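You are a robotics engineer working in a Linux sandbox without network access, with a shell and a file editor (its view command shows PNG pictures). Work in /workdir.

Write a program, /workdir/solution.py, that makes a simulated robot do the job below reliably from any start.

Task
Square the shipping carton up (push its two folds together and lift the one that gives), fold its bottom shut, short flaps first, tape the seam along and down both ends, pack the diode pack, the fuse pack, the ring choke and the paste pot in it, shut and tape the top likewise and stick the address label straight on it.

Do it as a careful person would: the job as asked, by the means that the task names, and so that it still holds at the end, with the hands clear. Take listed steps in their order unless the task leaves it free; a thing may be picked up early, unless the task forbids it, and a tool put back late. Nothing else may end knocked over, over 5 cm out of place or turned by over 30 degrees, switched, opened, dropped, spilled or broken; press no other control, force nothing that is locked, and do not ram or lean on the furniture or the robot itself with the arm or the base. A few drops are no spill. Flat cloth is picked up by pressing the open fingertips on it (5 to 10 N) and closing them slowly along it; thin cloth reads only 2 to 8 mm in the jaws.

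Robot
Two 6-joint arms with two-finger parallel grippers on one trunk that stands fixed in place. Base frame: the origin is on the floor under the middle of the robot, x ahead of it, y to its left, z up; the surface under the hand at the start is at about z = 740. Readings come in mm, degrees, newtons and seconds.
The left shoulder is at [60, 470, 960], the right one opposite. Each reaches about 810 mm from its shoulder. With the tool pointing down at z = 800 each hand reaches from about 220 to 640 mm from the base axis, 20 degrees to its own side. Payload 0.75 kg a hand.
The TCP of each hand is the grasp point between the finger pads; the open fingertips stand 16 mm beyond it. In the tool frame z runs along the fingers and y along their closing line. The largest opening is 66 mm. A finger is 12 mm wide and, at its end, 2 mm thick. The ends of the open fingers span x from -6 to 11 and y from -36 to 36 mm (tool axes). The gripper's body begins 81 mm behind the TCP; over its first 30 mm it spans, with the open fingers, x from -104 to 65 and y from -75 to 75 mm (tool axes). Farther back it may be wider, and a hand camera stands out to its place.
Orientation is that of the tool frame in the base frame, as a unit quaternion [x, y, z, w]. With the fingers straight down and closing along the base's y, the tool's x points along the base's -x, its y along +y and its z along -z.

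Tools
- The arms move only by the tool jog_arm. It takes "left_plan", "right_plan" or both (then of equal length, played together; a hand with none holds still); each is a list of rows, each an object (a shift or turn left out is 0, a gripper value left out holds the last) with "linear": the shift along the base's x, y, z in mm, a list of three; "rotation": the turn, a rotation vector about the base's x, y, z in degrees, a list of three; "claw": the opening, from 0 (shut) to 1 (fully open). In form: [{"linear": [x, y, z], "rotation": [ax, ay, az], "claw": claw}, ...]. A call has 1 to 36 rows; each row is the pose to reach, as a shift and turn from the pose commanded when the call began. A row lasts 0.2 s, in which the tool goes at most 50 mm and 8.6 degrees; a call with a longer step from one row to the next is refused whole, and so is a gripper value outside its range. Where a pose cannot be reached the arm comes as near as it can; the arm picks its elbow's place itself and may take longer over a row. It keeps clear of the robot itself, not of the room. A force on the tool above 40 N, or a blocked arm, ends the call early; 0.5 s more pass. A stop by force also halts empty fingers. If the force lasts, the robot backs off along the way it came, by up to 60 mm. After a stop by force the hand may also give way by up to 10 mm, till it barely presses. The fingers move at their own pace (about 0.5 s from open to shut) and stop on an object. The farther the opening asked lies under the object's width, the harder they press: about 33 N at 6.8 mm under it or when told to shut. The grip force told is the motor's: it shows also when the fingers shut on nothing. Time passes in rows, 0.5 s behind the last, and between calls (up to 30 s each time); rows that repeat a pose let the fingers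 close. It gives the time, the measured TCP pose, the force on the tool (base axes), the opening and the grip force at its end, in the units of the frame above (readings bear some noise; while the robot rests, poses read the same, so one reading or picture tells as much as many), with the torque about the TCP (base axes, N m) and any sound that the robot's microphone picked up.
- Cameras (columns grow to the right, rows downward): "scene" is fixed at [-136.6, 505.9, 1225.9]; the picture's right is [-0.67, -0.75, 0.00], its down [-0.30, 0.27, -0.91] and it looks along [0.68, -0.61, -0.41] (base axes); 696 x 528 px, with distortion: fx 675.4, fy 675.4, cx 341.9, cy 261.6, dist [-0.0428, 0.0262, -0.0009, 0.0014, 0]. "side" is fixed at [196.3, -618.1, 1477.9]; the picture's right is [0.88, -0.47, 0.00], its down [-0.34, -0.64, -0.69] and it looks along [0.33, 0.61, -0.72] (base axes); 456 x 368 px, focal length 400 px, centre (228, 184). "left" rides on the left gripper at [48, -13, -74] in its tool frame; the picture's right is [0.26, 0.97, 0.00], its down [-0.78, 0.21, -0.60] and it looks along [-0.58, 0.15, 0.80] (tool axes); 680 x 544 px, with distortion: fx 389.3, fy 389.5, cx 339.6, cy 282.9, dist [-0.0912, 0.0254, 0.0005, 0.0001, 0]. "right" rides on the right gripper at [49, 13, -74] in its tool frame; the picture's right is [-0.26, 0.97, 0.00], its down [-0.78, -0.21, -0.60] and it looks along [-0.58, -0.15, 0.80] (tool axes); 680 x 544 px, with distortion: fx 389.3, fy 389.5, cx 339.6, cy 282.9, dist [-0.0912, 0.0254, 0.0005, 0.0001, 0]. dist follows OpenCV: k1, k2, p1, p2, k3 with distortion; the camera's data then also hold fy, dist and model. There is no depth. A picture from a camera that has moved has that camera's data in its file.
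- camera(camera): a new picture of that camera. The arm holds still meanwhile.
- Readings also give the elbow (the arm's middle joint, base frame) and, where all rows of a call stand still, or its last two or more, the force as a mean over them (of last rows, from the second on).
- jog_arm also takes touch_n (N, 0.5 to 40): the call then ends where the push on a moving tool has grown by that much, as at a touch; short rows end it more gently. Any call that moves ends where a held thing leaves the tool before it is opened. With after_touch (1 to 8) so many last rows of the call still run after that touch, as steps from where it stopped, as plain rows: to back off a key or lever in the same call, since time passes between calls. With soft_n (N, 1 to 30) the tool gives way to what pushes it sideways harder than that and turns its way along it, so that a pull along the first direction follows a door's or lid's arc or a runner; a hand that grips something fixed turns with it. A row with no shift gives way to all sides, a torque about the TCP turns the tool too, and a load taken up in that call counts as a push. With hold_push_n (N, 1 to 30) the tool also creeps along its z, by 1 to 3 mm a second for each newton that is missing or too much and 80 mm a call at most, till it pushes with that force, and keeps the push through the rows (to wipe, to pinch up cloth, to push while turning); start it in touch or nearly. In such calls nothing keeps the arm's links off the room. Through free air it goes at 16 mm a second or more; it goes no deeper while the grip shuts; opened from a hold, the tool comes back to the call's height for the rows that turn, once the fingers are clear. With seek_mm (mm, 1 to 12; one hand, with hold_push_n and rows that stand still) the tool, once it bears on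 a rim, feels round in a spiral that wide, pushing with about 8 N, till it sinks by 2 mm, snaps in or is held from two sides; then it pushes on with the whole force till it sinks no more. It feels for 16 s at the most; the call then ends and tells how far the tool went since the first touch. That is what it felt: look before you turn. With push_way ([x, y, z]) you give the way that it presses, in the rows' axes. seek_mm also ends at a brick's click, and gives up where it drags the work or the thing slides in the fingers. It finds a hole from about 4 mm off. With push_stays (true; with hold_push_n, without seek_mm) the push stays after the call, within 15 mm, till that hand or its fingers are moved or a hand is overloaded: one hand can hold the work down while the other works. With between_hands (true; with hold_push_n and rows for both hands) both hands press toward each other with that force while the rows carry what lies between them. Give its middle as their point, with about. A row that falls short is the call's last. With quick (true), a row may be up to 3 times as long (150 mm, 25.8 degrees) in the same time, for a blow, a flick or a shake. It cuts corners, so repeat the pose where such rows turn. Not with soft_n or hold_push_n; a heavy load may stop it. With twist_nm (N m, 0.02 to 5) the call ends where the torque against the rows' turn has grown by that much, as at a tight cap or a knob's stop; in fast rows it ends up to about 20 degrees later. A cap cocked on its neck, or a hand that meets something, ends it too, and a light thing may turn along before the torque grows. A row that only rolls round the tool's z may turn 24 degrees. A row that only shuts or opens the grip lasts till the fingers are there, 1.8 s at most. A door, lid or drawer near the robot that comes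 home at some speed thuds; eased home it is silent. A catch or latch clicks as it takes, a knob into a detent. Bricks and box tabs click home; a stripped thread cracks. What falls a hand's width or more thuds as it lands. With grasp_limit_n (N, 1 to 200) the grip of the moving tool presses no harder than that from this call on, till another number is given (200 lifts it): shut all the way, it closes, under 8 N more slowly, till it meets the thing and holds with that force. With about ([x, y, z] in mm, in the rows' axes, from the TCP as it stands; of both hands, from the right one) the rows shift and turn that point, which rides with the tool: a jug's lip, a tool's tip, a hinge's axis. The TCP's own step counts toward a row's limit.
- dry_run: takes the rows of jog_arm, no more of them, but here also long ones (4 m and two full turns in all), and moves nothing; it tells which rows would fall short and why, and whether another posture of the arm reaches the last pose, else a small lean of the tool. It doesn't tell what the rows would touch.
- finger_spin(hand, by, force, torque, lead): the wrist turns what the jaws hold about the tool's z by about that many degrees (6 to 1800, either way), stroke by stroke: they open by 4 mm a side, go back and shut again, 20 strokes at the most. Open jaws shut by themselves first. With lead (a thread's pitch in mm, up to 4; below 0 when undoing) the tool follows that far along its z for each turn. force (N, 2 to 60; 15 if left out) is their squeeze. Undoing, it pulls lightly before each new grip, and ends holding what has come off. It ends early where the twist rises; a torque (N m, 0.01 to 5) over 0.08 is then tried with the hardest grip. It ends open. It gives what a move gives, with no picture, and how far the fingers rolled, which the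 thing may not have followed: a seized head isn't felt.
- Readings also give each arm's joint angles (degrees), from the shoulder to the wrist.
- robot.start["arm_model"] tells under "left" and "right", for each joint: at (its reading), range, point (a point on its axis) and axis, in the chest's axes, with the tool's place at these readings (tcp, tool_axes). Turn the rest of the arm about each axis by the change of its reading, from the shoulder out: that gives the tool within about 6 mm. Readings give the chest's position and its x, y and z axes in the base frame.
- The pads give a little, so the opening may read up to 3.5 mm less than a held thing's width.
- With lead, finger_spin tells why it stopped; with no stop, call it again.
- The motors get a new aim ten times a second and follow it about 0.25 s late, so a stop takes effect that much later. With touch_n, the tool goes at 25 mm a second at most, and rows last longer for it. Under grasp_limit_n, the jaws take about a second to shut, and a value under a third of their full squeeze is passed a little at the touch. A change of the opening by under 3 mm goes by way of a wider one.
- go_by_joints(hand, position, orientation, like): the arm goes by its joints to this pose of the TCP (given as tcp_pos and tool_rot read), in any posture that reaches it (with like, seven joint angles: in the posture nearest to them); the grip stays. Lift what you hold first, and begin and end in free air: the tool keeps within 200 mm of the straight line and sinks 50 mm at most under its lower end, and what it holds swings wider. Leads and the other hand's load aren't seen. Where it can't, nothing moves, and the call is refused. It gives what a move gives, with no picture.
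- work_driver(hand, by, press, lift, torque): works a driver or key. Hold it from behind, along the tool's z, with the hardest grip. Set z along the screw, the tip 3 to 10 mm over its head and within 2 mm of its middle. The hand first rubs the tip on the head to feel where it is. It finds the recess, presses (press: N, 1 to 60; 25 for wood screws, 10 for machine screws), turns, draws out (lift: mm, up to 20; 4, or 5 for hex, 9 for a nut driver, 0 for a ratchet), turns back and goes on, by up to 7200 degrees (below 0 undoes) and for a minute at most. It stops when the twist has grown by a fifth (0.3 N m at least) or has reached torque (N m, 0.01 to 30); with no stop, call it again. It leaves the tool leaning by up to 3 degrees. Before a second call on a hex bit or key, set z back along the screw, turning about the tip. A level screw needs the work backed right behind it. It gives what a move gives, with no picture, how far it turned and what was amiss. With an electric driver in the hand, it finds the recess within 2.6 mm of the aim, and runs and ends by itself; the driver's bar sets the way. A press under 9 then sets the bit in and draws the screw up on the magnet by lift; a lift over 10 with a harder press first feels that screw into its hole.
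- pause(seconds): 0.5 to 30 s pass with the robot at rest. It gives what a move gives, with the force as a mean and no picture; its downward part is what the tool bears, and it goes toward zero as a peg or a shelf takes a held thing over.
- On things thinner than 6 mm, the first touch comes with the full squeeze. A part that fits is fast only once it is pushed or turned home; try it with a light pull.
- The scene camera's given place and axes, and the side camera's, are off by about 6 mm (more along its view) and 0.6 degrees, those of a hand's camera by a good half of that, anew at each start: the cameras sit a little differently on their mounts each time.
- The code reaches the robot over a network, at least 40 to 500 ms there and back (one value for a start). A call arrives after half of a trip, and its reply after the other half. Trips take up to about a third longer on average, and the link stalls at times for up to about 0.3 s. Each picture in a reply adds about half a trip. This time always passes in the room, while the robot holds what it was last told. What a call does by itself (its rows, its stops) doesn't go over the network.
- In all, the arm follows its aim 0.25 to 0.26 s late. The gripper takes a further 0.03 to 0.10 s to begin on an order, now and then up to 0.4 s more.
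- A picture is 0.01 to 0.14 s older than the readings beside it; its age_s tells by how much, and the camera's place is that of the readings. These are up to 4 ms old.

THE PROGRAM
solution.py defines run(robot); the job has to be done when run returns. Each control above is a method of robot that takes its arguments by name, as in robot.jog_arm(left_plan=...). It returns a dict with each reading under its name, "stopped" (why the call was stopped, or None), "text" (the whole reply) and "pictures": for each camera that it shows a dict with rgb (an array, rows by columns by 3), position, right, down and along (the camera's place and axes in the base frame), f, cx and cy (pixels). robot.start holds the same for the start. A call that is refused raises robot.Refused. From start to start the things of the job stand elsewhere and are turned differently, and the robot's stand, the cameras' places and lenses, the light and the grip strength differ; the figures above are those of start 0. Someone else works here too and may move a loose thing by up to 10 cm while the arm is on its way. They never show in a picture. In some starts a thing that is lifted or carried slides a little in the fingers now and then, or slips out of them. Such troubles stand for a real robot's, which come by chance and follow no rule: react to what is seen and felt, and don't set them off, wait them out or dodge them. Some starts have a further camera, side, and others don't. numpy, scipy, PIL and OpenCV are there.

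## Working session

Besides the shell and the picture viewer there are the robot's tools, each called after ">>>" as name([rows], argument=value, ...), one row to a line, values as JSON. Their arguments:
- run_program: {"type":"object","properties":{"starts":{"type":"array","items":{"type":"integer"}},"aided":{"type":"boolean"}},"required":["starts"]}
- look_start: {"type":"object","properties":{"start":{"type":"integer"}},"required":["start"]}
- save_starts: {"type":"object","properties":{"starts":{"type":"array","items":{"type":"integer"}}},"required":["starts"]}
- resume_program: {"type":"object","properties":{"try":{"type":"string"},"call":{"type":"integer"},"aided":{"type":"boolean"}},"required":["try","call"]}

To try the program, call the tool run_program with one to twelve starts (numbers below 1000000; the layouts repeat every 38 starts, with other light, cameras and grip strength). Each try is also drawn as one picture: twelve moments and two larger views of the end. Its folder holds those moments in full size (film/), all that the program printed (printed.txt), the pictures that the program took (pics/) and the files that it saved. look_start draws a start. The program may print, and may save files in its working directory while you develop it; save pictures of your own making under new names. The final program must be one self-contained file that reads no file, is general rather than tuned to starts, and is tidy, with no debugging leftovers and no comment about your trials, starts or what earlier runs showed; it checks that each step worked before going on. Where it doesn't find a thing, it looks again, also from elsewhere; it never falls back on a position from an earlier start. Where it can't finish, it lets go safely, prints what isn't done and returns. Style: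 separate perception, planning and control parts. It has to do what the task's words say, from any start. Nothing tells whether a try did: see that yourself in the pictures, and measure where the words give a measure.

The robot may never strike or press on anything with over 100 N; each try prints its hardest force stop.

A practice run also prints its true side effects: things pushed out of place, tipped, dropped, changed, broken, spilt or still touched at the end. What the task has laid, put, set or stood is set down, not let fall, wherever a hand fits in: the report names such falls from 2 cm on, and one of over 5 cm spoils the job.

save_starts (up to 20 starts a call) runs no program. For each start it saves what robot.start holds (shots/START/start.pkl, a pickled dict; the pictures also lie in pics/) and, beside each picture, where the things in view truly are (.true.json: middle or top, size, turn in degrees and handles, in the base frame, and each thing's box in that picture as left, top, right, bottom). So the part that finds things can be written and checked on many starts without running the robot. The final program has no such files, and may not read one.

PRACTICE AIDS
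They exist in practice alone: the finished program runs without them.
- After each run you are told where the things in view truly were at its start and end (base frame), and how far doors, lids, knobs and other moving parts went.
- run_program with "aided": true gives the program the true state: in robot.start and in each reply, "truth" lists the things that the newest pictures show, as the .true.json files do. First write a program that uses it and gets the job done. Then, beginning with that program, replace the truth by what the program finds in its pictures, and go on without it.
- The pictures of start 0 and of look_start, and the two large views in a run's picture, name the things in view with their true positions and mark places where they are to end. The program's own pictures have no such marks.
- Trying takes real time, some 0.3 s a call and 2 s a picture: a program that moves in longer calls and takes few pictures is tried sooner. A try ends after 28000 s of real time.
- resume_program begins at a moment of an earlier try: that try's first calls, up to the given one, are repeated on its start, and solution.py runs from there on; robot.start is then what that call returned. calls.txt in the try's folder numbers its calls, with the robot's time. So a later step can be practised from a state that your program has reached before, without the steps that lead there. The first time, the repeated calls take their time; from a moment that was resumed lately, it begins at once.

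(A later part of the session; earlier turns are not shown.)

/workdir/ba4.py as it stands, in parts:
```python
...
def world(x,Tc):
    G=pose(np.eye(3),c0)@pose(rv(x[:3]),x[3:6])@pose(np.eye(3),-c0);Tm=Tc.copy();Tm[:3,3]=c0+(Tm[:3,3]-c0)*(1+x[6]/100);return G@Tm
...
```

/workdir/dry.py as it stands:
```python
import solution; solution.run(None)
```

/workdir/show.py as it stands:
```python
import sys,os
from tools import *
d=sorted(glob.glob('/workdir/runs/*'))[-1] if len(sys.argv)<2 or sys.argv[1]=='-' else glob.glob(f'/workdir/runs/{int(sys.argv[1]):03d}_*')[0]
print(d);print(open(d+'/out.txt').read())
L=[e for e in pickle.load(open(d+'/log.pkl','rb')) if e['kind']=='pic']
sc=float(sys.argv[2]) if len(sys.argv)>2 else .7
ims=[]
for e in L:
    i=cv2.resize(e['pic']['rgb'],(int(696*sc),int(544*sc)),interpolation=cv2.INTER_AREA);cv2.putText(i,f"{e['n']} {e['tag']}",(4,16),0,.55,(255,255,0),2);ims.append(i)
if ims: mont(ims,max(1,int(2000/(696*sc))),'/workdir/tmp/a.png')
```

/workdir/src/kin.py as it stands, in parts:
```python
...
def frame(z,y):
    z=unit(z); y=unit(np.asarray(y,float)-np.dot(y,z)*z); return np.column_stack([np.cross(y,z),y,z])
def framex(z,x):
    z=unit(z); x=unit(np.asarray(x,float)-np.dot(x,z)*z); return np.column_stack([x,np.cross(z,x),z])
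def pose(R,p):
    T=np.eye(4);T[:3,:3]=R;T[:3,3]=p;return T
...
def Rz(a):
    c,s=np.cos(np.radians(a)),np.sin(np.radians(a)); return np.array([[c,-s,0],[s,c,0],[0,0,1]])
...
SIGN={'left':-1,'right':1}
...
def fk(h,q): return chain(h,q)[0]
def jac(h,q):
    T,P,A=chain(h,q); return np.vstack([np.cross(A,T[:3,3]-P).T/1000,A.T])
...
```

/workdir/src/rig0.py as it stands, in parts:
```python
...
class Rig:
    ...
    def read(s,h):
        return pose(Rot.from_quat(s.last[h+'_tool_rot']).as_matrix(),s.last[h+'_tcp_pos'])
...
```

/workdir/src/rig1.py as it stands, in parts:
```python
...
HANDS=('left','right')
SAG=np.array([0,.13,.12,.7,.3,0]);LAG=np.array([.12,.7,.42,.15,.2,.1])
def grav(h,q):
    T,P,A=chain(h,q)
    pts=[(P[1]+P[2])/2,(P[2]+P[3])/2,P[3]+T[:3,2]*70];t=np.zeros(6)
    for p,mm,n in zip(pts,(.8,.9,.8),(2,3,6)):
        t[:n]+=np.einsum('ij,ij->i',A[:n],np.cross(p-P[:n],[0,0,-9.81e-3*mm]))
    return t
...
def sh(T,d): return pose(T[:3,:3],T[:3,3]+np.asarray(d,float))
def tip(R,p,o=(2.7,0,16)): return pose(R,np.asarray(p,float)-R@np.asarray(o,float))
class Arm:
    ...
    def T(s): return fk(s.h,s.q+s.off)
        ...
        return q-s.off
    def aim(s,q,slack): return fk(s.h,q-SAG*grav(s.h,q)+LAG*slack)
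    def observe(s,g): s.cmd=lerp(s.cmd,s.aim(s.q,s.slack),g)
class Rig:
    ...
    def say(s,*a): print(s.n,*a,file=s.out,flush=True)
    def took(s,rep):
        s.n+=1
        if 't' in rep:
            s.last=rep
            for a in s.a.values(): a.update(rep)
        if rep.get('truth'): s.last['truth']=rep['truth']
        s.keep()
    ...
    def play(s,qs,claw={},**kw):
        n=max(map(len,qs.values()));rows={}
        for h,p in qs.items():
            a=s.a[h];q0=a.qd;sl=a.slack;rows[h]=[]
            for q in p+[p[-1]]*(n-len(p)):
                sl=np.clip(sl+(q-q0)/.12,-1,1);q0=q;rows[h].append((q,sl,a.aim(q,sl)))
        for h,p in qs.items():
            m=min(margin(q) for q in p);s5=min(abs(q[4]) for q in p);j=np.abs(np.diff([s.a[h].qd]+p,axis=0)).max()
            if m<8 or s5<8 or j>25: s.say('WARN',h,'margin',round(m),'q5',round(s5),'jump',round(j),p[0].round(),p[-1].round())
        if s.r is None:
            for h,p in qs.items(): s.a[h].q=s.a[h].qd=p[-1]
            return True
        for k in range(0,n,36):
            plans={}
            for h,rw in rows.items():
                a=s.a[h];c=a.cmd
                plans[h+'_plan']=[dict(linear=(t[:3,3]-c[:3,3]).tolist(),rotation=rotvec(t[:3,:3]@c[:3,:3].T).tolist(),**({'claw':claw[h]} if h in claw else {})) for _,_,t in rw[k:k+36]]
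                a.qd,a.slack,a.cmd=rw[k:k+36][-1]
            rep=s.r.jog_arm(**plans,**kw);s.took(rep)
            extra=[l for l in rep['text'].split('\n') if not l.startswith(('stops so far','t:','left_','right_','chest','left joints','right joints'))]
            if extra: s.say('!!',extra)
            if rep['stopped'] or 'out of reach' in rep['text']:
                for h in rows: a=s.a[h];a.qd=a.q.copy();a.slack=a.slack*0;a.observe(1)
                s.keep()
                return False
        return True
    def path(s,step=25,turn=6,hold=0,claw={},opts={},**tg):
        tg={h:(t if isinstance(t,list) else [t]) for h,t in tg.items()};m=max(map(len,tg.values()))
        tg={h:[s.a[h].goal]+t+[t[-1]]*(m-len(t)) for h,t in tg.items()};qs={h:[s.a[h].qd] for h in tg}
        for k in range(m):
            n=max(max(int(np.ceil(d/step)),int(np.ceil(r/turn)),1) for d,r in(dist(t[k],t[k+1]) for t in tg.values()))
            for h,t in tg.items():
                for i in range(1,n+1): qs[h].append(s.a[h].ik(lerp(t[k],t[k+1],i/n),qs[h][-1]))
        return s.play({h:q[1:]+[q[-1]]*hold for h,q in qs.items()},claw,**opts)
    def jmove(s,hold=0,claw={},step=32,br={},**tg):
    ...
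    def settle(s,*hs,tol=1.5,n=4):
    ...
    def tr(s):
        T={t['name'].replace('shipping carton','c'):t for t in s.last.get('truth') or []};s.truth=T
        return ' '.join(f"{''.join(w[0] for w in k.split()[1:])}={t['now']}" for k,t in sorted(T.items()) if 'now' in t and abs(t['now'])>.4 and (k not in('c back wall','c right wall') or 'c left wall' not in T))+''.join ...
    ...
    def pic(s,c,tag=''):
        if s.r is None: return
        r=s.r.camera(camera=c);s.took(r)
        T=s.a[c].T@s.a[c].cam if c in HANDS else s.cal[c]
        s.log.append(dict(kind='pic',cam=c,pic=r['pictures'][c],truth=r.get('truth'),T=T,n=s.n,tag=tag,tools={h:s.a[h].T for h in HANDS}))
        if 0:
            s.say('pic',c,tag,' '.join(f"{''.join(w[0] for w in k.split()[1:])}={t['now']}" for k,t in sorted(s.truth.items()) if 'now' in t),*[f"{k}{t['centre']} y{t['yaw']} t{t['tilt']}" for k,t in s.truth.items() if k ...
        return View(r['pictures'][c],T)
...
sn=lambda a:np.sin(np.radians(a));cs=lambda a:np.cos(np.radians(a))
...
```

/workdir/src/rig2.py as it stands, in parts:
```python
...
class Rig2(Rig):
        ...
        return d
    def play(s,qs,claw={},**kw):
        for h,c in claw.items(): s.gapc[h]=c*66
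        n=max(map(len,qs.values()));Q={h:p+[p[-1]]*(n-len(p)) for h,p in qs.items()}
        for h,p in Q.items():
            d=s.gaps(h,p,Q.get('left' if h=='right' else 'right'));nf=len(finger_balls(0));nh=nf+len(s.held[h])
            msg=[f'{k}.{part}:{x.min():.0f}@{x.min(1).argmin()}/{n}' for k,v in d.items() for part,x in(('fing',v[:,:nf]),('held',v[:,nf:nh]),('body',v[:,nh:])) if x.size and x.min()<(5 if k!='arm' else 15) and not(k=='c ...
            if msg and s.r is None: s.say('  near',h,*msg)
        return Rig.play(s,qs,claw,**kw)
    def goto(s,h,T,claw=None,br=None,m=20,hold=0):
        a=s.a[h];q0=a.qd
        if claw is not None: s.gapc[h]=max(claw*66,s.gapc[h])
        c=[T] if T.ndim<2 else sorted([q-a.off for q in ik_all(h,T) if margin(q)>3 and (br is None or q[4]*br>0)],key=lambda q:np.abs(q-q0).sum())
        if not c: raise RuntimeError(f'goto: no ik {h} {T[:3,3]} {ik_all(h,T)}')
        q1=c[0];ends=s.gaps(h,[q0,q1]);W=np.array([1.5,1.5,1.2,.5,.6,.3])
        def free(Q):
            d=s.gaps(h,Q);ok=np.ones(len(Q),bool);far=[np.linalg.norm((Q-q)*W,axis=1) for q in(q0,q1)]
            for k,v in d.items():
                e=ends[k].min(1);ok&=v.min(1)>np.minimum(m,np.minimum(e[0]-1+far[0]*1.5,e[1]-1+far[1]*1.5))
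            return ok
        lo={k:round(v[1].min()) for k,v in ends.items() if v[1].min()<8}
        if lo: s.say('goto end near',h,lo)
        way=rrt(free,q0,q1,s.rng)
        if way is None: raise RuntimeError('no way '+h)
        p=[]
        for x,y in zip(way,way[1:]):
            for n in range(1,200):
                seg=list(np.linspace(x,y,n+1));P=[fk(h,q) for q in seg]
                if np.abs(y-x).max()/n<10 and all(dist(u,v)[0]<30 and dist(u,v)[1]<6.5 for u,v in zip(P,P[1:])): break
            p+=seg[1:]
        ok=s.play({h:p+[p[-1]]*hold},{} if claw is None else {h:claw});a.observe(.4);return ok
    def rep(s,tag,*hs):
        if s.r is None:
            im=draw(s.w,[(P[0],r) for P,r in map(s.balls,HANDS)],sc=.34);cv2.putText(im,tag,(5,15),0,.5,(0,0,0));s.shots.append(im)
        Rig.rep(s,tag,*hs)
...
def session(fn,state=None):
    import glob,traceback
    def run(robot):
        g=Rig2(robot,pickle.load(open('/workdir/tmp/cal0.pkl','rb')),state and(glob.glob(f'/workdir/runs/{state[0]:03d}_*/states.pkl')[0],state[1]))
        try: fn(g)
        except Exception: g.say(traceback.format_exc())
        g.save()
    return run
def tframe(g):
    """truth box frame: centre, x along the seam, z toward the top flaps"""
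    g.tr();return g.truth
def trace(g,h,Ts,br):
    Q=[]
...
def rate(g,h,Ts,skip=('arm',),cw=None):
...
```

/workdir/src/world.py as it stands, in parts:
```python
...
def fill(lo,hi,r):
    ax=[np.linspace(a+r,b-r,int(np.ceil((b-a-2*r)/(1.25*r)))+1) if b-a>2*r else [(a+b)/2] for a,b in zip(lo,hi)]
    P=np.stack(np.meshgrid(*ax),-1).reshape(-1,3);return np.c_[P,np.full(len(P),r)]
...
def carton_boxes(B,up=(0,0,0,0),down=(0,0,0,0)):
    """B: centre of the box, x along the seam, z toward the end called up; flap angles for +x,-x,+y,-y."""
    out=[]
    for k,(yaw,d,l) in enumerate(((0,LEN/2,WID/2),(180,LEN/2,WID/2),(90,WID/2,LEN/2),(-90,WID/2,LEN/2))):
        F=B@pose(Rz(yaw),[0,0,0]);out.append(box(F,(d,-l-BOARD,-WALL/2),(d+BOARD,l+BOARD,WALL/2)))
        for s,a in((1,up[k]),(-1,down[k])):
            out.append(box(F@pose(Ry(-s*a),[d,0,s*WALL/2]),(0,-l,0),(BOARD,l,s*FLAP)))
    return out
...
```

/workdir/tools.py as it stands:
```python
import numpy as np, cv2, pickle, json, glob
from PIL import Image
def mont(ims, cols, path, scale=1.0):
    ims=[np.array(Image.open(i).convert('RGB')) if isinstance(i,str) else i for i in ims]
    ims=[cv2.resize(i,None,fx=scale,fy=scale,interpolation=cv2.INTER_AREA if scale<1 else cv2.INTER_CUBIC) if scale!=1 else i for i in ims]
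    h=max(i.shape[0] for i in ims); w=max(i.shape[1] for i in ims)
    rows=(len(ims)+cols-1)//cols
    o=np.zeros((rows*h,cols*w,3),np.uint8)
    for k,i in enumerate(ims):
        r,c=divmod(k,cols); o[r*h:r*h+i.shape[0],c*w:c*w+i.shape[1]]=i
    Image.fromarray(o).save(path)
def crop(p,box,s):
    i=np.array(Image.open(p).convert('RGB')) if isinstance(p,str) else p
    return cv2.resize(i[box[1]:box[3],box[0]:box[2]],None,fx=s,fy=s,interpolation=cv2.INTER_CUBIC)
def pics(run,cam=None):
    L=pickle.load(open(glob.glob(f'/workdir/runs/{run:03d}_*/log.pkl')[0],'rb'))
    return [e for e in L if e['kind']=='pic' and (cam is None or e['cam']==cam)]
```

View /workdir/tmp/a.png

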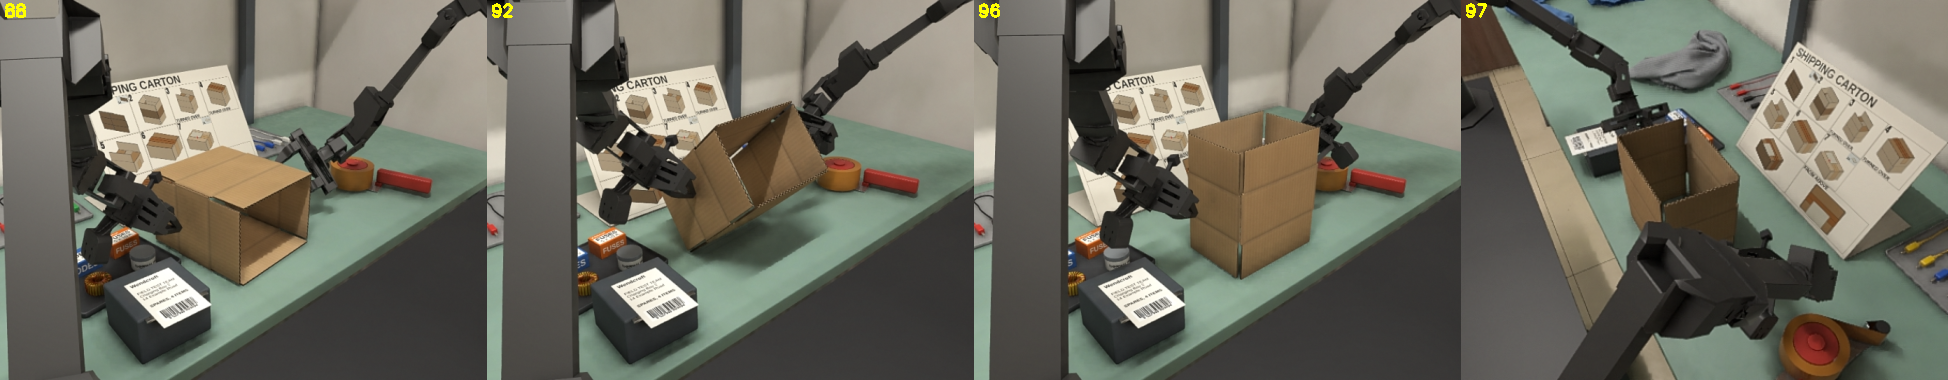

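```bash
cd /workdir
python3 - <<'E'
s=open('src/rig1.py').read()
s=s.replace("def aim(s,q,slack): return fk(s.h,q-SAG*grav(s.h,q)+LAG*slack)","push=np.zeros(3)\n    def aim(s,q,slack,push=None): return fk(s.h,q-SAG*grav(s.h,q)+LAG*slack+GIVE*(jac(s.h,q)[:3].T@(s.push if push is None else push)))")
s=s.replace("def grav(h,q):","GIVE=np.array([.7,.13,.12,.7,.3,.7])\ndef grav(h,q):")
s=s.replace("def play(s,qs,claw={},**kw):","def play(s,qs,claw={},push={},**kw):")
s=s.replace("""            for q in p+[p[-1]]*(n-len(p)):
                sl=np.clip(sl+(q-q0)/.12,-1,1);q0=q;rows[h].append((q,sl,a.aim(q,sl)))""","""            f0=a.push;f1=np.asarray(push.get(h,f0),float)
            for i,q in enumerate(p+[p[-1]]*(n-len(p))):
                sl=np.clip(sl+(q-q0)/.12,-1,1);q0=q;rows[h].append((q,sl,a.aim(q,sl,f0+(f1-f0)*(i+1)/n)))
            a.push=f1""")
s=s.replace("a.slack=a.slack*0;a.observe(1)","a.slack=a.slack*0;a.push=np.zeros(3);a.observe(1)")
s=s.replace("def path(s,step=25,turn=6,hold=0,claw={},opts={},**tg):","def path(s,step=25,turn=6,hold=0,claw={},opts={},push={},**tg):").replace("for h,q in qs.items()},claw,**opts)","for h,q in qs.items()},claw,push=push,**opts)")
open('src/rig1.py','w').write(s)
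s=open('src/rig2.py').read()
s=s.replace('''def tframe(g):
    """truth box frame: centre, x along the seam, z toward the top flaps"""
    g.tr();return g.truth
''','''def bframe(g,dflt,flip=False,z=858):
    """standing box: centre, x along u, z up"""
    if g.r is None: return pose(Rz(dflt[2]),[dflt[0],dflt[1],z])
    g.tr();t=g.truth['c'];R=Rz(t['yaw']);return pose(R,np.r_[t['centre'][0]+2,t['centre'][1]+4,z]+R[:,1]*(-71.7 if flip else 71.7))
def lean(az,le,roll):
    """tool whose wrist lies le degrees off the vertical toward azimuth az; roll 0: camera side up/inward"""
    d=np.array([cs(az),sn(az),0]);return framex(-Z*cs(le)-d*sn(le),Z*sn(le)-d*cs(le))@Rz(roll)
def support(R,n,gap=0):
    """fingertip point (tool frame) that leads against a face with normal n"""
    P=np.array([[x,y*(gap/2+2),16] for x in(-2,8) for y in(-1,1)]);d=P@R.T@n
    c=np.array([3,0,16.]);return c+(R.T@n)*(d.min()-c@R.T@n)
def best(g,h,fn,cands,cw=None,n=3):
    c=sorted([(rate(g,h,fn(*p),cw=cw),p) for p in cands],key=lambda x:-x[0][0]);g.say(h,c[:n]);return c[0][1],c[0][0][1]
def wait(g,t):
    if g.r: g.took(g.r.pause(seconds=t))
import itertools
prod=lambda *a:list(itertools.product(*a))
''')
open('src/rig2.py','w').write(s)
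E
cat > solution.py <<'E'
import sys; sys.path.insert(0,'/workdir/src')
from rig2 import *
def job(g):
    B=bframe(g,(424,-93,-90));g.w['carton']=carton_boxes(B);g.gapc=dict(left=0,right=0)
    def at(h,th,R,d=0,r=50):
        s=SIGN[h];n=B[:3,0]*s;m=n*cs(th)+Z*sn(th)
        return tip(R,B[:3,3]+n*100+Z*45.5+(Z*cs(th)-n*sn(th))*r+m*(3.5+d),support(R,m))
    ths=[0,30,60,90,115,135];cw=[carton_boxes(B,(t,t,0,0)) for t in ths];R={}
    for h in HANDS:
        s=SIGN[h];p,br=best(g,h,lambda az,le,ro:[at(h,t,lean(-90*s+az,le,ro)) for t in ths],prod((-30,0,30),(22,28),range(-180,180,30)),cw)
        R[h]=lean(-90*s+p[0],*p[1:]);g.goto(h,at(h,0,R[h],20),claw=0,br=br)
    g.settle(*HANDS);g.rep('by');g.w['carton']=[];t0=0
    g.path(**{h:at(h,0,R[h]) for h in HANDS},step=6)
    for t1 in(30,90,135):
        g.path(**{h:[at(h,t,R[h]) for t in np.arange(t0+7.5,t1+1,7.5)] for h in HANDS});g.rep(str(t1));t0=t1
    g.pic('scene')
    g.path(**{h:at(h,135,R[h],60) for h in HANDS},step=8);g.rep('off');wait(g,10);g.rep('later');g.pic('side')
run=session(job,(25,95))
E
python3 dry.py
```

```text
95 left [((17, 1, 'carton'), (0, 28, 60)), ((16, 1, 'elbow'), (0, 22, 60)), ((13, 1, 'carton'), (0, 22, -120))]
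95 WARN left margin 38 q5 1 jump 4 [  37.   32.   95. -117.  -39.  -92.] [43. 30. 70. 23. 61. 66.]
95 right [((17, -1, 'carton'), (0, 28, -60)), ((16, 1, 'carton'), (0, 22, -60)), ((13, -1, 'lim'), (0, 22, 120))]
95 WARN right margin 21 q5 1 jump 5 [ 8. 39. 95. 56. 88. 87.] [  22.   11.   99. -154.  -61. -141.]
95 settle 0 [array([0., 0.]), array([0., 0.])]
95 by [43. 30. 70. 23. 61. 66.] [  22.   11.   99. -154.  -61. -141.]
95 30 [47. 37. 57. 21. 64. 72.] [  28.   14.   95. -154.  -59. -135.]
95 90 [49. 44. 52. 21. 61. 74.] [  32.   20.   95. -153.  -52. -134.]
95 135 [48. 44. 59. 23. 55. 70.] [  30.   22.   99. -151.  -47. -140.]
95   near left arm.body:9@7/8
95   near right arm.body:9@7/8
95 off [51. 53. 34. 19. 69. 79.] [  35.   22.   89. -155.  -53. -129.]
95 later [51. 53. 34. 19. 69. 79.] [  35.   22.   89. -155.  -53. -129.]
```

```bash
cd /workdir; sed -i 's/g.path(\*\*{h:at(h,135,R\[h\],60) for h in HANDS},step=8)/g.path(**{h:sh(g.a[h].goal,-R[h][:,2]*90) for h in HANDS},step=8)/' solution.py; python3 dry.py | tail -3
```

```text
95 135 [48. 44. 59. 23. 55. 70.] [  30.   22.   99. -151.  -47. -140.]
95 off [45. 34. 63. 22. 62. 70.] [  25.   12.   97. -154.  -60. -137.]
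95 later [45. 34. 63. 22. 62. 70.] [  25.   12.   97. -154.  -60. -137.]
```

>>> resume_program(try="025_start0", call=95, aided=true)

```text
start 0: the program ran to its end; ended at 279 s after 16 calls; force stops 0; side effects: none; picture: runs/026_start0/film.png
truly, at the start (base frame, mm): shipping carton middle [476.0, -103.0, 742.0], turned -80.0 degrees; diode pack middle [593.0, 246.0, 759.0], turned -83.0 degrees; shipping carton inside top [437.0, -110.0, 813.0], turned -80.0 degrees; fuse pack middle [604.0, 150.0, 760.0], turned -83.0 degrees; ring choke middle [517.0, 240.0, 756.0], turned -83.0 degrees; paste pot middle [528.0, 146.0, 760.0], turned -83.0 degrees; address label middle [344.0, 214.0, 815.0], turned -93.0 degrees; label feeder middle [370.0, 213.0, 777.0], turned -93.0 degrees; shipping carton left bottom flap middle [395.0, -87.0, 748.0], turned to 0.0 degrees (shut 90.0, open 0.0); shipping carton front bottom flap middle [396.0, -117.0, 742.0], turned to 0.0 degrees (shut 90.0, open 0.0); shipping carton left wall middle [471.0, -74.0, 748.0], turned to 2.0 degrees (shut 90.0, open 0.0); shipping carton back bottom flap middle [419.0, -255.0, 751.0], turned to 0.0 degrees (shut 90.0, open 0.0); goods tray middle [560.0, 200.0, 746.0], turned -83.0 degrees; shipping carton left top flap middle [548.0, -61.0, 748.0], turned to 0.0 degrees (shut 90.0, open 0.0); shipping carton right bottom flap middle [428.0, -284.0, 744.0], turned to -0.0 degrees (shut 90.0, open 0.0); shipping carton back wall middle [499.0, -241.0, 751.0], turned to 178.0 degrees (shut 90.0, open 0.0)
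truly, at the end (base frame, mm): shipping carton middle [342.0, -90.0, 856.0], turned -88.0 degrees; diode pack middle [593.0, 246.0, 759.0], turned -83.0 degrees; shipping carton inside top [414.0, -88.0, 896.0], turned -88.0 degrees; fuse pack middle [604.0, 150.0, 760.0], turned -83.0 degrees; ring choke middle [517.0, 240.0, 756.0], turned -83.0 degrees; paste pot middle [528.0, 146.0, 760.0], turned -83.0 degrees; address label middle [344.0, 214.0, 815.0], turned -93.0 degrees; shipping carton left bottom flap middle [411.0, -21.0, 916.0], turned to 60.3 degrees (shut 90.0, open 0.0); shipping carton right bottom flap middle [417.0, -162.0, 916.0], turned to 60.9 degrees (shut 90.0, open 0.0); shipping carton left wall middle [411.0, 10.0, 856.0], turned to 87.3 degrees (shut 90.0, open 0.0); shipping carton right wall middle [417.0, -193.0, 856.0], turned to 87.3 degrees (shut 90.0, open 0.0); shipping carton back bottom flap middle [487.0, -93.0, 938.0], turned to -1.4 degrees (shut 90.0, open 0.0); shipping carton front bottom flap middle [341.0, -90.0, 938.0], turned to -1.4 degrees (shut 90.0, open 0.0); shipping carton back wall middle [486.0, -93.0, 856.0], turned to 92.7 degrees (shut 90.0, open 0.0); shipping carton left top flap middle [411.0, 10.0, 779.0], turned to 0.0 degrees (shut 90.0, open 0.0); shipping carton right top flap middle [417.0, -193.0, 779.0], turned to -0.0 degrees (shut 90.0, open 0.0)
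truly, parts that move: shipping carton left bottom flap turns from 90 (shut) to 0 (open) degrees: 0 at the start, 0 to 116.4 on the way, 60.3 at the end; shipping carton front bottom flap turns from 90 (shut) to 0 (open) degrees: 0 at the start, -1.6 to 0.7 on the way, -1.4 at the end; shipping carton left wall turns from 90 (shut) to 0 (open) degrees: 2 at the start, 2 to 90 on the way, 87.3 at the end; shipping carton back bottom flap turns from 90 (shut) to 0 (open) degrees: 0 at the start, -2.2 to 0 on the way, -1.4 at the end; shipping carton left top flap turns from 90 (shut) to 0 (open) degrees: 0 at the start, 0 to 0 on the way, 0 at the end; shipping carton right bottom flap turns from 90 (shut) to 0 (open) degrees: -0 at the start, -0 to 117.5 on the way, 60.9 at the end; shipping carton back wall turns from 90 (shut) to 0 (open) degrees: 178 at the start, 90 to 178 on the way, 92.7 at the end; shipping carton right wall turns from 90 (shut) to 0 (open) degrees: 90 at the start, 85.6 to 90 on the way, 87.3 at the end
```

```bash
cd /workdir; python3 show.py - .7
```

```text
/workdir/runs/026_start0
95 left [((17, 1, 'carton'), (0, 28, 60)), ((16, 1, 'carton'), (0, 22, 60)), ((13, 1, 'carton'), (0, 22, -120))]
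95 WARN left margin 38 q5 0 jump 4 [  37.   32.   95. -117.  -39.  -93.] [43. 29. 71. 24. 60. 66.]
96 !! ["left hand out of reach, approached as far as the arm can: row 19 (row 19: the arm can't take that pose from this posture; short by 5.0 mm and 5.0 degrees)"]
96 right [((17, -1, 'carton'), (0, 28, -60)), ((16, 1, 'carton'), (0, 22, -60)), ((13, 1, 'carton'), (0, 22, 120))]
96 WARN right margin 21 q5 1 jump 5 [ 8. 39. 95. 56. 88. 87.] [  22.   11.   99. -154.  -60. -140.]
99 WARN left margin 39 q5 1 jump 1 [ 40.  31.  90. -82.  -1. -32.] [ 40.  31.  90. -82.  -1. -32.]
100 WARN left margin 39 q5 1 jump 0 [ 40.  31.  90. -82.  -1. -32.] [ 40.  31.  90. -82.  -1. -32.]
102 WARN left margin 39 q5 1 jump 1 [ 40.  31.  90. -82.  -1. -32.] [ 40.  31.  90. -82.  -1. -32.]
103 settle 3 [array([1.8, 0.2]), array([2.2, 0.3])]
103 by | l e[-1  0 -2] F[ 2 -2 -2] gap0 | r e[2 0 1] F[ 2  1 -3] gap0 fbf=0.7 lw=87.7 c[349.0, -94.0, 856.0]y-90.0t90
103 WARN left margin 18 q5 4 jump 57 [ 39.  31.  91. -31.  -4. -89.] [  45.   32.   66. -157.  -66. -111.]
104 !! ["left hand out of reach, approached as far as the arm can: row 1 (row 1: the arm can't take that pose from this posture; short by 11.0 mm and 5.0 degrees)"]
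104 WARN left margin 16 q5 4 jump 55 [ 39.  31.  91. -31.  -4. -89.] [  47.   37.   58. -159.  -68. -108.]
105 30 | l e[12 11  7] F[-10  16  -1] gap0 | r e[ 5 -7  3] F[-8 -9  1] gap0 fbf=0.7 lbf=17.1 lw=85.6 rbf=16.8 c[348.0, -91.0, 856.0]y-89.0t90
106 90 | l e[ 8  4 13] F[2 0 8] gap0 | r e[2 2 9] F[2 0 9] gap0 bbf=-2.2 fbf=-1.6 lbf=67.9 lw=86.5 rbf=70.8 c[344.0, -91.0, 856.0]y-89.0t90
107 135 | l e[-2 -3  7] F[ 12 -15   1] gap0 | r e[-2  7  7] F[2 3 6] gap0 bbf=-1.5 fbf=-1.5 lbf=116.3 lw=87.2 rbf=117.3 c[342.0, -92.0, 856.0]y-88.0t90
109 off | l e[-1  2 -2] F[ 7 -8 -4] gap0 | r e[-2  2  3] F[ 2  2 -6] gap0 bbf=-1.4 fbf=-1.4 lbf=60.3 lw=87.3 rbf=60.9 c[342.0, -90.0, 856.0]y-88.0t90
110 later | l e[-1  2  2] F[ 7 -6 -2] gap0 | r e[-1  2  6] F[ 3  2 -4] gap0 bbf=-1.4 fbf=-1.4 lbf=60.3 lw=87.3 rbf=60.9 c[342.0, -90.0, 856.0]y-88.0t90
```

View /workdir/tmp/a.png

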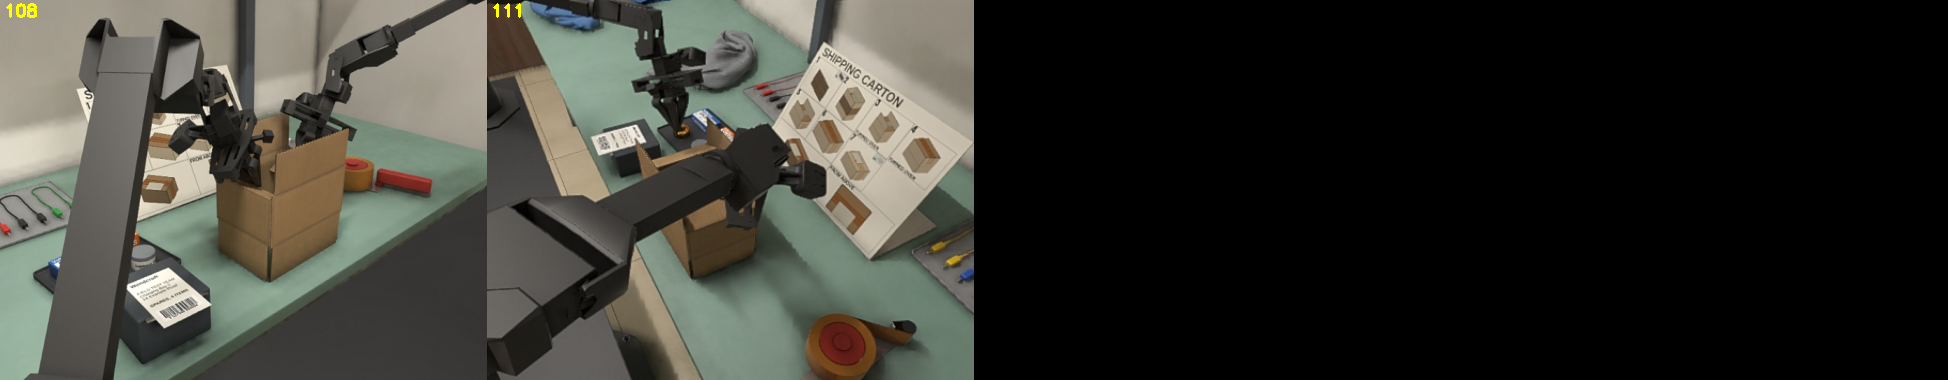

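```bash
cd /workdir; python3 - <<'E'
s=open('src/rig2.py').read()
s=s.replace("""        ok=s.play({h:p+[p[-1]]*hold},{} if claw is None else {h:claw});a.observe(.4);return ok
""","""        cl={} if claw is None else {h:claw};near=np.flatnonzero([abs(q[4])<14 for q in p[:-1]])
        if len(near):
            if near[0]: s.play({h:p[:near[0]]},cl)
            s.joints(h,p[near[-1]+1]);p=p[near[-1]+1:]
        ok=s.play({h:p+[p[-1]]*hold},cl);a.observe(.4);return ok
    def joints(s,h,q):
        a=s.a[h];a.slack=np.sign(q-a.qd);a.qd=q;a.cmd=a.aim(q,a.slack)
        if s.r is None: a.q=q;return
        t=s.last['t'];rep=s.r.go_by_joints(hand=h,position=a.cmd[:3,3].tolist(),orientation=Rot.from_matrix(a.cmd[:3,:3]).as_quat().tolist(),like=np.insert(q,2,0).tolist());s.took(rep)
        s.say('joints',h,(a.q-q).round(1),round(rep['t']-t,1),rep['text'].split('\\n')[0][:150])
""")
open('src/rig2.py','w').write(s)
s=open('solution.py').read()
a=s.index("    g.path(**{h:at(h,0,R[h])");b=s.index("run=")
s=s[:a]+"""    g.path(**{h:at(h,0,R[h]) for h in HANDS},step=6)
    N=lambda h,t:-(B[:3,0]*SIGN[h]*cs(t)+Z*sn(t))
    for t1,f in((30,2),(60,3),(90,4),(120,4),(135,4),(150,4)):
        g.path(**{h:[at(h,t,R[h]) for t in np.arange(t0+7.5,t1+1,7.5)] for h in HANDS},push={h:N(h,t1)*f for h in HANDS});g.rep(str(t1));t0=t1
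    g.pic('scene')
    for t in(0,10,30):
        if t:
            g.path(**{h:[at(h,t,R[h]) for t in np.arange(82.5,151,7.5)] for h in HANDS},push={h:N(h,t1)*f for h in HANDS});g.rep('in');wait(g,t);g.rep('held')
        g.path(**{h:[at(h,t,R[h]) for t in np.arange(142.5,60,-7.5)] for h in HANDS},push={h:Z*0 for h in HANDS});g.rep('off')
    g.path(**{h:sh(g.a[h].goal,-R[h][:,2]*70) for h in HANDS},step=8);g.rep('off');wait(g,10);g.rep('later');g.pic('side')
"""+s[b:]
s=s.replace("Z*45.5","Z*42")
open('solution.py','w').write(s)
E
python3 dry.py
```

```text
95 left [((17, 1, 'carton'), (0, 28, 60)), ((15, 1, 'carton'), (0, 22, 60)), ((10, -1, 'lim'), (0, 22, -120))]
95 right [((17, -1, 'carton'), (0, 28, -60)), ((15, 1, 'carton'), (0, 22, -60)), ((10, -1, 'carton'), (0, 22, 120))]
95 settle 0 [array([0., 0.]), array([0., 0.])]
95 by [43. 30. 70. 24. 60. 66.] [  22.   11.  100. -153.  -60. -141.]
95 30 [47. 37. 58. 21. 63. 72.] [  28.   15.   95. -154.  -58. -135.]
95 60 [48. 42. 53. 21. 63. 74.] [  31.   18.   94. -154.  -55. -134.]
95 90 [49. 45. 53. 21. 61. 74.] [  32.   20.   95. -153.  -52. -135.]
95 120 [49. 45. 57. 22. 57. 72.] [  31.   22.   97. -151.  -48. -138.]
95 135 [48. 44. 60. 23. 54. 70.] [  30.   22.   99. -150.  -47. -140.]
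95 150 [48. 44. 63. 24. 52. 68.] [  29.   23.  101. -149.  -46. -143.]
95 off [49. 43. 52. 21. 62. 74.] [  31.   18.   94. -154.  -54. -134.]
95 in [48. 44. 63. 24. 52. 68.] [  29.   23.  101. -149.  -46. -143.]
95 held [48. 44. 63. 24. 52. 68.] [  29.   23.  101. -149.  -46. -143.]
95 off [49. 43. 52. 21. 62. 74.] [  31.   18.   94. -154.  -54. -134.]
95 in [48. 44. 63. 24. 52. 68.] [  29.   23.  101. -149.  -46. -143.]
95 held [48. 44. 63. 24. 52. 68.] [  29.   23.  101. -149.  -46. -143.]
95 off [49. 43. 52. 21. 62. 74.] [  31.   18.   94. -154.  -54. -134.]
95 off [46. 36. 54. 21. 69. 74.] [  27.   12.   91. -156.  -64. -133.]
95 later [46. 36. 54. 21. 69. 74.] [  27.   12.   91. -156.  -64. -133.]
```

>>> resume_program(try="025_start0", call=95, aided=true)

```text
start 0: the program ran to its end; ended at 334 s after 29 calls; force stops 0; side effects: none; picture: runs/027_start0/film.png
truly, at the start (base frame, mm): shipping carton middle [476.0, -103.0, 742.0], turned -80.0 degrees; diode pack middle [593.0, 246.0, 759.0], turned -83.0 degrees; shipping carton inside top [437.0, -110.0, 813.0], turned -80.0 degrees; fuse pack middle [604.0, 150.0, 760.0], turned -83.0 degrees; ring choke middle [517.0, 240.0, 756.0], turned -83.0 degrees; paste pot middle [528.0, 146.0, 760.0], turned -83.0 degrees; address label middle [344.0, 214.0, 815.0], turned -93.0 degrees; label feeder middle [370.0, 213.0, 777.0], turned -93.0 degrees; shipping carton left bottom flap middle [395.0, -87.0, 748.0], turned to 0.0 degrees (shut 90.0, open 0.0); shipping carton front bottom flap middle [396.0, -117.0, 742.0], turned to 0.0 degrees (shut 90.0, open 0.0); shipping carton left wall middle [471.0, -74.0, 748.0], turned to 2.0 degrees (shut 90.0, open 0.0);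 shipping carton back bottom flap middle [419.0, -255.0, 751.0], turned to 0.0 degrees (shut 90.0, open 0.0); goods tray middle [560.0, 200.0, 746.0], turned -83.0 degrees; shipping carton left top flap middle [548.0, -61.0, 748.0], turned to 0.0 degrees (shut 90.0, open 0.0); shipping carton right bottom flap middle [428.0, -284.0, 744.0], turned to -0.0 degrees (shut 90.0, open 0.0); shipping carton back wall middle [499.0, -241.0, 751.0], turned to 178.0 degrees (shut 90.0, open 0.0)
truly, at the end (base frame, mm): shipping carton middle [348.0, -94.0, 856.0], turned -90.0 degrees; diode pack middle [593.0, 246.0, 759.0], turned -83.0 degrees; shipping carton inside top [420.0, -94.0, 896.0], turned -90.0 degrees; fuse pack middle [604.0, 150.0, 760.0], turned -83.0 degrees; ring choke middle [517.0, 240.0, 756.0], turned -83.0 degrees; paste pot middle [528.0, 146.0, 760.0], turned -83.0 degrees; address label middle [344.0, 214.0, 815.0], turned -93.0 degrees; shipping carton left bottom flap middle [418.0, -29.0, 909.0], turned to 72.7 degrees (shut 90.0, open 0.0); shipping carton right bottom flap middle [422.0, -164.0, 909.0], turned to 73.2 degrees (shut 90.0, open 0.0); shipping carton back bottom flap middle [492.0, -100.0, 938.0], turned to 0.0 degrees (shut 90.0, open 0.0); shipping carton left wall middle [420.0, 5.0, 856.0], turned to 87.4 degrees (shut 90.0, open 0.0); shipping carton front bottom flap middle [349.0, -94.0, 938.0], turned to 0.7 degrees (shut 90.0, open 0.0); shipping carton right wall middle [421.0, -199.0, 856.0], turned to 87.4 degrees (shut 90.0, open 0.0); shipping carton back wall middle [492.0, -100.0, 856.0], turned to 92.6 degrees (shut 90.0, open 0.0); shipping carton left top flap middle [420.0, 5.0, 779.0], turned to 0.0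 degrees (shut 90.0, open 0.0); shipping carton right top flap middle [420.0, -199.0, 779.0], turned to -0.0 degrees (shut 90.0, open 0.0)
truly, parts that move: shipping carton left bottom flap turns from 90 (shut) to 0 (open) degrees: 0 at the start, 0 to 122.7 on the way, 72.7 at the end; shipping carton front bottom flap turns from 90 (shut) to 0 (open) degrees: 0 at the start, 0 to 0.7 on the way, 0.7 at the end; shipping carton left wall turns from 90 (shut) to 0 (open) degrees: 2 at the start, 2 to 87.7 on the way, 87.4 at the end; shipping carton back bottom flap turns from 90 (shut) to 0 (open) degrees: 0 at the start, 0 to 0 on the way, 0 at the end; shipping carton left top flap turns from 90 (shut) to 0 (open) degrees: 0 at the start, 0 to 0 on the way, 0 at the end; shipping carton right bottom flap turns from 90 (shut) to 0 (open) degrees: -0 at the start, -0 to 123.1 on the way, 73.2 at the end; shipping carton back wall turns from 90 (shut) to 0 (open) degrees: 178 at the start, 92.3 to 178 on the way, 92.6 at the end; shipping carton right wall turns from 90 (shut) to 0 (open) degrees: 87.7 at the start, 86.9 to 87.7 on the way, 87.4 at the end
```

```bash
cd /workdir; python3 show.py - .7
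```

```text
/workdir/runs/027_start0
95 left [((17, 1, 'carton'), (0, 28, 60)), ((15, 1, 'carton'), (0, 22, 60)), ((10, -1, 'carton'), (0, 22, -120))]
97 joints left [-0.   0.5 -0.  -1.1 -0.   1. ] 1.8 t: 225.5
98 right [((17, -1, 'carton'), (0, 28, -60)), ((15, 1, 'carton'), (0, 22, -60)), ((10, -1, 'carton'), (0, 22, 120))]
101 joints right [ 0.   0.2  0.   0.2  0.2 -0.4] 1.6 t: 246.0
106 settle 3 [array([1.5, 0.3]), array([0.9, 0.2])]
106 by | l e[-1  0 -1] F[ 0 -1 -4] gap0 | r e[ 0  1 -1] F[-6 -3  0] gap0 fbf=0.7 lw=87.7 c[349.0, -94.0, 856.0]y-90.0t90
108 30 | l e[10 10 -1] F[-10  15  -1] gap0 | r e[ 6 -8 -2] F[-7 -9  1] gap0 fbf=0.7 lbf=20.3 lw=87.6 rbf=22.2 c[350.0, -94.0, 856.0]y-90.0t90
109 60 | l e[ 9  7 -1] F[-9 16  1] gap0 | r e[ 5 -8  1] F[-5 -8  3] gap0 fbf=0.7 lbf=55.2 lw=87.6 rbf=52.1 c[349.0, -94.0, 856.0]y-90.0t90
110 90 | l e[8 6 0] F[2 1 8] gap0 | r e[ 4 -6  1] F[ 2 -2  8] gap0 fbf=0.7 lbf=86.3 lw=87.6 rbf=84.3 c[348.0, -94.0, 856.0]y-90.0t90
111 120 | l e[ 3  2 -2] F[ 4 -6  5] gap0 | r e[ 1 -2  0] F[1 3 7] gap0 fbf=0.7 lbf=120.0 lw=87.3 rbf=116.3 c[348.0, -94.0, 856.0]y-90.0t90
112 135 | l e[ 2 -2  7] F[ 12 -17   5] gap0 | r e[1 3 5] F[ 3  4 14] gap0 fbf=0.7 lbf=122.7 lw=87.2 rbf=123.1 c[348.0, -94.0, 856.0]y-90.0t90
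113 150 | l e[ -1 -10  17] F[ 12 -21   8] gap0 | r e[-1 13 15] F[ 4  9 20] gap0 fbf=0.7 lbf=122.0 lw=87.0 rbf=122.2 c[346.0, -94.0, 856.0]y-89.0t90
115 off | l e[ 1  1 -7] F[ 8 -9 -2] gap0 | r e[-1  0 -1] F[ 1  0 -6] gap0 fbf=0.7 lbf=74.0 lw=87.3 rbf=68.0 c[348.0, -93.0, 856.0]y-89.0t90
116 in | l e[ -2 -10  18] F[ 12 -20   8] gap0 | r e[-2 11 15] F[ 3 10 21] gap0 btf=-1.5 fbf=0.7 lbf=121.7 lw=87.1 rbf=122.4 c[346.0, -94.0, 856.0]y-90.0t90
117 held | l e[ -3 -10  18] F[  8 -15   7] gap0 | r e[-2 11 15] F[ 1  8 20] gap0 btf=-1.9 fbf=0.7 lbf=121.5 lw=87.0 rbf=122.4 c[346.0, -94.0, 856.0]y-90.0t90
118 off | l e[ 0  0 -4] F[ 13 -17   0] gap0 | r e[-1  0 -1] F[ 2  2 -6] gap0 btf=1.1 fbf=0.7 lbf=72.4 lw=87.3 rbf=73.1 c[349.0, -94.0, 856.0]y-90.0t90
119 in | l e[ -1 -10  17] F[ 14 -20   7] gap0 | r e[ 0 12 16] F[ 2  8 23] gap0 fbf=0.7 lbf=121.9 lw=87.1 rbf=122.3 c[348.0, -94.0, 856.0]y-90.0t90
120 held | l e[-3 -9 17] F[  4 -10   6] gap0 | r e[ 0 12 16] F[-1  7 19] gap0 fbf=0.7 lbf=121.7 lw=86.9 rbf=122.1 c[347.0, -93.0, 856.0]y-89.0t90
121 off | l e[ 0  1 -7] F[  9 -11  -4] gap0 | r e[ 0  1 -1] F[ 1  1 -6] gap0 btf=0.8 fbf=0.7 lbf=74.0 lw=87.4 rbf=73.2 c[348.0, -94.0, 856.0]y-90.0t90
122 off | l e[ 1  3 -8] F[ 6 -7 -3] gap0 | r e[ 0  0 -1] F[ 1  2 -5] gap0 btf=0.8 fbf=0.7 lbf=72.7 lw=87.4 rbf=73.2 c[348.0, -94.0, 856.0]y-90.0t90
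123 later | l e[ 1  3 -4] F[ 6 -6 -2] gap0 | r e[1 0 2] F[ 3  2 -3] gap0 btf=0.8 fbf=0.7 lbf=72.7 lw=87.4 rbf=73.2 c[348.0, -94.0, 856.0]y-90.0t90
```

```bash
cd /workdir
cat >> src/rig2.py <<'E'
def grip_pose(b=41): return pose(frame([sn(b),0,-cs(b)],[0,1,0]),[-195,32,0])@pose(np.eye(3),[0,0,4])
def gun_balls(H):
    P=np.vstack([fill((-296,21,-14),(-160,43,14),13),[[-107+36*cs(a),59+36*sn(a),z,20] for a in range(0,360,30) for z in(-9,9)],fill((-60,-12,-29),(12,12,40),12),fill((-50,12,-29),(-8,30,29),9)])
    return np.c_[app(inv(H),P[:,:3]),P[:,3]]
def gun_at(S,s,z,tau):
    """S: frame on the middle of the box top, x = travel"""
    X=-np.array([sn(tau),0,cs(tau)]);Y=np.array([-cs(tau),0,sn(tau)])
    return S@pose(np.column_stack([X,Y,np.cross(X,Y)]),[s,0,z])
E
cat > tmp/s.py <<'E'
import sys; sys.path.insert(0,'/workdir/src')
from rig2 import *
def job(g):
    g.gapc['right']=22;g.w.pop('gun')
    for b in(41,20,0):
      H=grip_pose(b);g.held['right']=gun_balls(H)
      for top in(906,840):
        print('b',b,'top',top)
        for x,y in((380,-60),(420,-60),(460,-60),(420,-130),(480,-130)):
            row=[]
            for az in range(90,226,15):
                S=pose(Rz(az),[x,y,top]);P=[(-135,-50,0),(-116,0,0),(-104,12,5),(-50,12,20),(0,12,35),(50,12,45),(104,12,55),(116,0,60),(116,-50,60),(125,-50,40),(130,-50,20)]
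                r=rate(g,'right',[gun_at(S,*p)@H for p in P]);row.append(f'{az}:{r[0]:3d}{(r[2] or "   ")[:3]}')
            print(x,y,*row)
session(job,(27,123))(None)
E
python3 tmp/s.py
```

```text
b 41 top 906
380 -60 90:-99    105:-99    120:-99    135:-99    150:-99    165:-99    180:-99    195:-99    210:-99    225:-99   
420 -60 90:-99    105:-99    120:-99    135:-99    150:-99    165:-99    180:-99    195:-99    210:-99    225:-99   
460 -60 90:-99    105:-99    120:-99    135:-99    150:-99    165:-99    180:-99    195:-99    210:-99    225:-99   
420 -130 90:-99    105:-99    120:-99    135:-99    150:-99    165:-99    180:-99    195:-99    210:-99    225:-99   
480 -130 90:-99    105:-99    120:-99    135:-99    150:-99    165:-99    180:-99    195:-99    210:-99    225:-99   
b 41 top 840
380 -60 90:-99    105:-99    120:-99    135:-99    150:-99    165:-99    180:-99    195:-99    210:-99    225:-99   
420 -60 90:-99    105:-99    120:-99    135:-99    150:-99    165:-99    180:-99    195:-99    210:-99    225:-99   
460 -60 90:-99    105:-99    120:-99    135:-99    150:-99    165:-99    180:-99    195:-99    210:-99    225:-99   
420 -130 90:-99    105:-99    120:-99    135:-99    150:-99    165:-99    180:-99    195:-99    210:-99    225:-99   
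480 -130 90:-99    105:-99    120:-99    135:-99    150:-99    165:-99    180:-99    195:-99    210:-99    225:-99   
b 20 top 906
380 -60 90:-99    105:-99    120:-99    135:-99    150:-99    165:-99    180:-99    195:-99    210:-99    225:-99   
420 -60 90:-99    105:-99    120:-99    135:-99    150:-99    165:-99    180:-99    195:-99    210:-99    225:-99   
460 -60 90:-99    105:-99    120:-99    135:-99    150:-99    165:-99    180:-99    195:-99    210:-99    225:-99   
420 -130 90:-99    105:-99    120:-99    135:-99    150:-99    165:-99    180:-99    195:-99    210:-99    225:-99   
480 -130 90:-99    105:-99    120:-99    135:-99    150:-99    165:-99    180:-99    195:-99    210:-99    225:-99   
b 20 top 840
380 -60 90:-99    105:-99    120: -2lim 135:-99    150:-99    165:-99    180:-99    195: -3elb 210:-99    225:-99   
420 -60 90:-99    105:-99    120: -3lim 135:-99    150:-99    165:-99    180:-99    195:-99    210:-99    225:-99   
460 -60 90:-99    105:-99    120:-99    135:-99    150:-99    165:-99    180:-99    195:-99    210:-99    225:-99   
420 -130 90:-99    105:-99    120:-99    135:-99    150:-99    165:-99    180:-99    195:-99    210:-99    225:-99   
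480 -130 90:-99    105:-99    120:-99    135:-99    150:-99    165:-99    180:-99    195:-99    210:-99    225:-99   
b 0 top 906
380 -60 90:-99    105:-99    120:  1lim 135:-99    150:-99    165:-99    180: 12lim 195:  0elb 210:-99    225:-99   
420 -60 90:-99    105:-99    120: -2lim 135:-99    150:-99    165:-99    180: 18lim 195:-99    210:-99    225:-99   
460 -60 90:-99    105:-99    120:-99    135:-99    150:-99    165:  0lim 180:-99    195:-99    210:-99    225:-99   
420 -130 90:-99    105: 13lim 120:-99    135:-99    150:-99    165:-99    180: 19lim 195:-99    210:-99    225:-99   
480 -130 90:-99    105:  6lim 120:-99    135:-99    150:-99    165: 10lim 180:-99    195:-99    210:-99    225:-99   
b 0 top 840
380 -60 90:-99    105:-99    120:  0lim 135:-99    150:-99    165:-99    180:  6sta 195:  4lim 210:-99    225:-99   
420 -60 90:-99    105:-99    120: -3lim 135:-99    150:-99    165:-99    180:  6sta 195:-99    210:-99    225:-99   
460 -60 90:-99    105:-99    120:-99    135:-99    150:-99    165:  0lim 180:-99    195:-99    210:-99    225:-99   
420 -130 90:-99    105:  8lim 120:-99    135:-99    150:-99    165:-99    180:  6sta 195: -6elb 210:-99    225:-99   
480 -130 90:-99    105:  4lim 120:-99    135:-99    150:-99    165:  7sta 180: -7elb 195:-99    210:-99    225:-99   
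```

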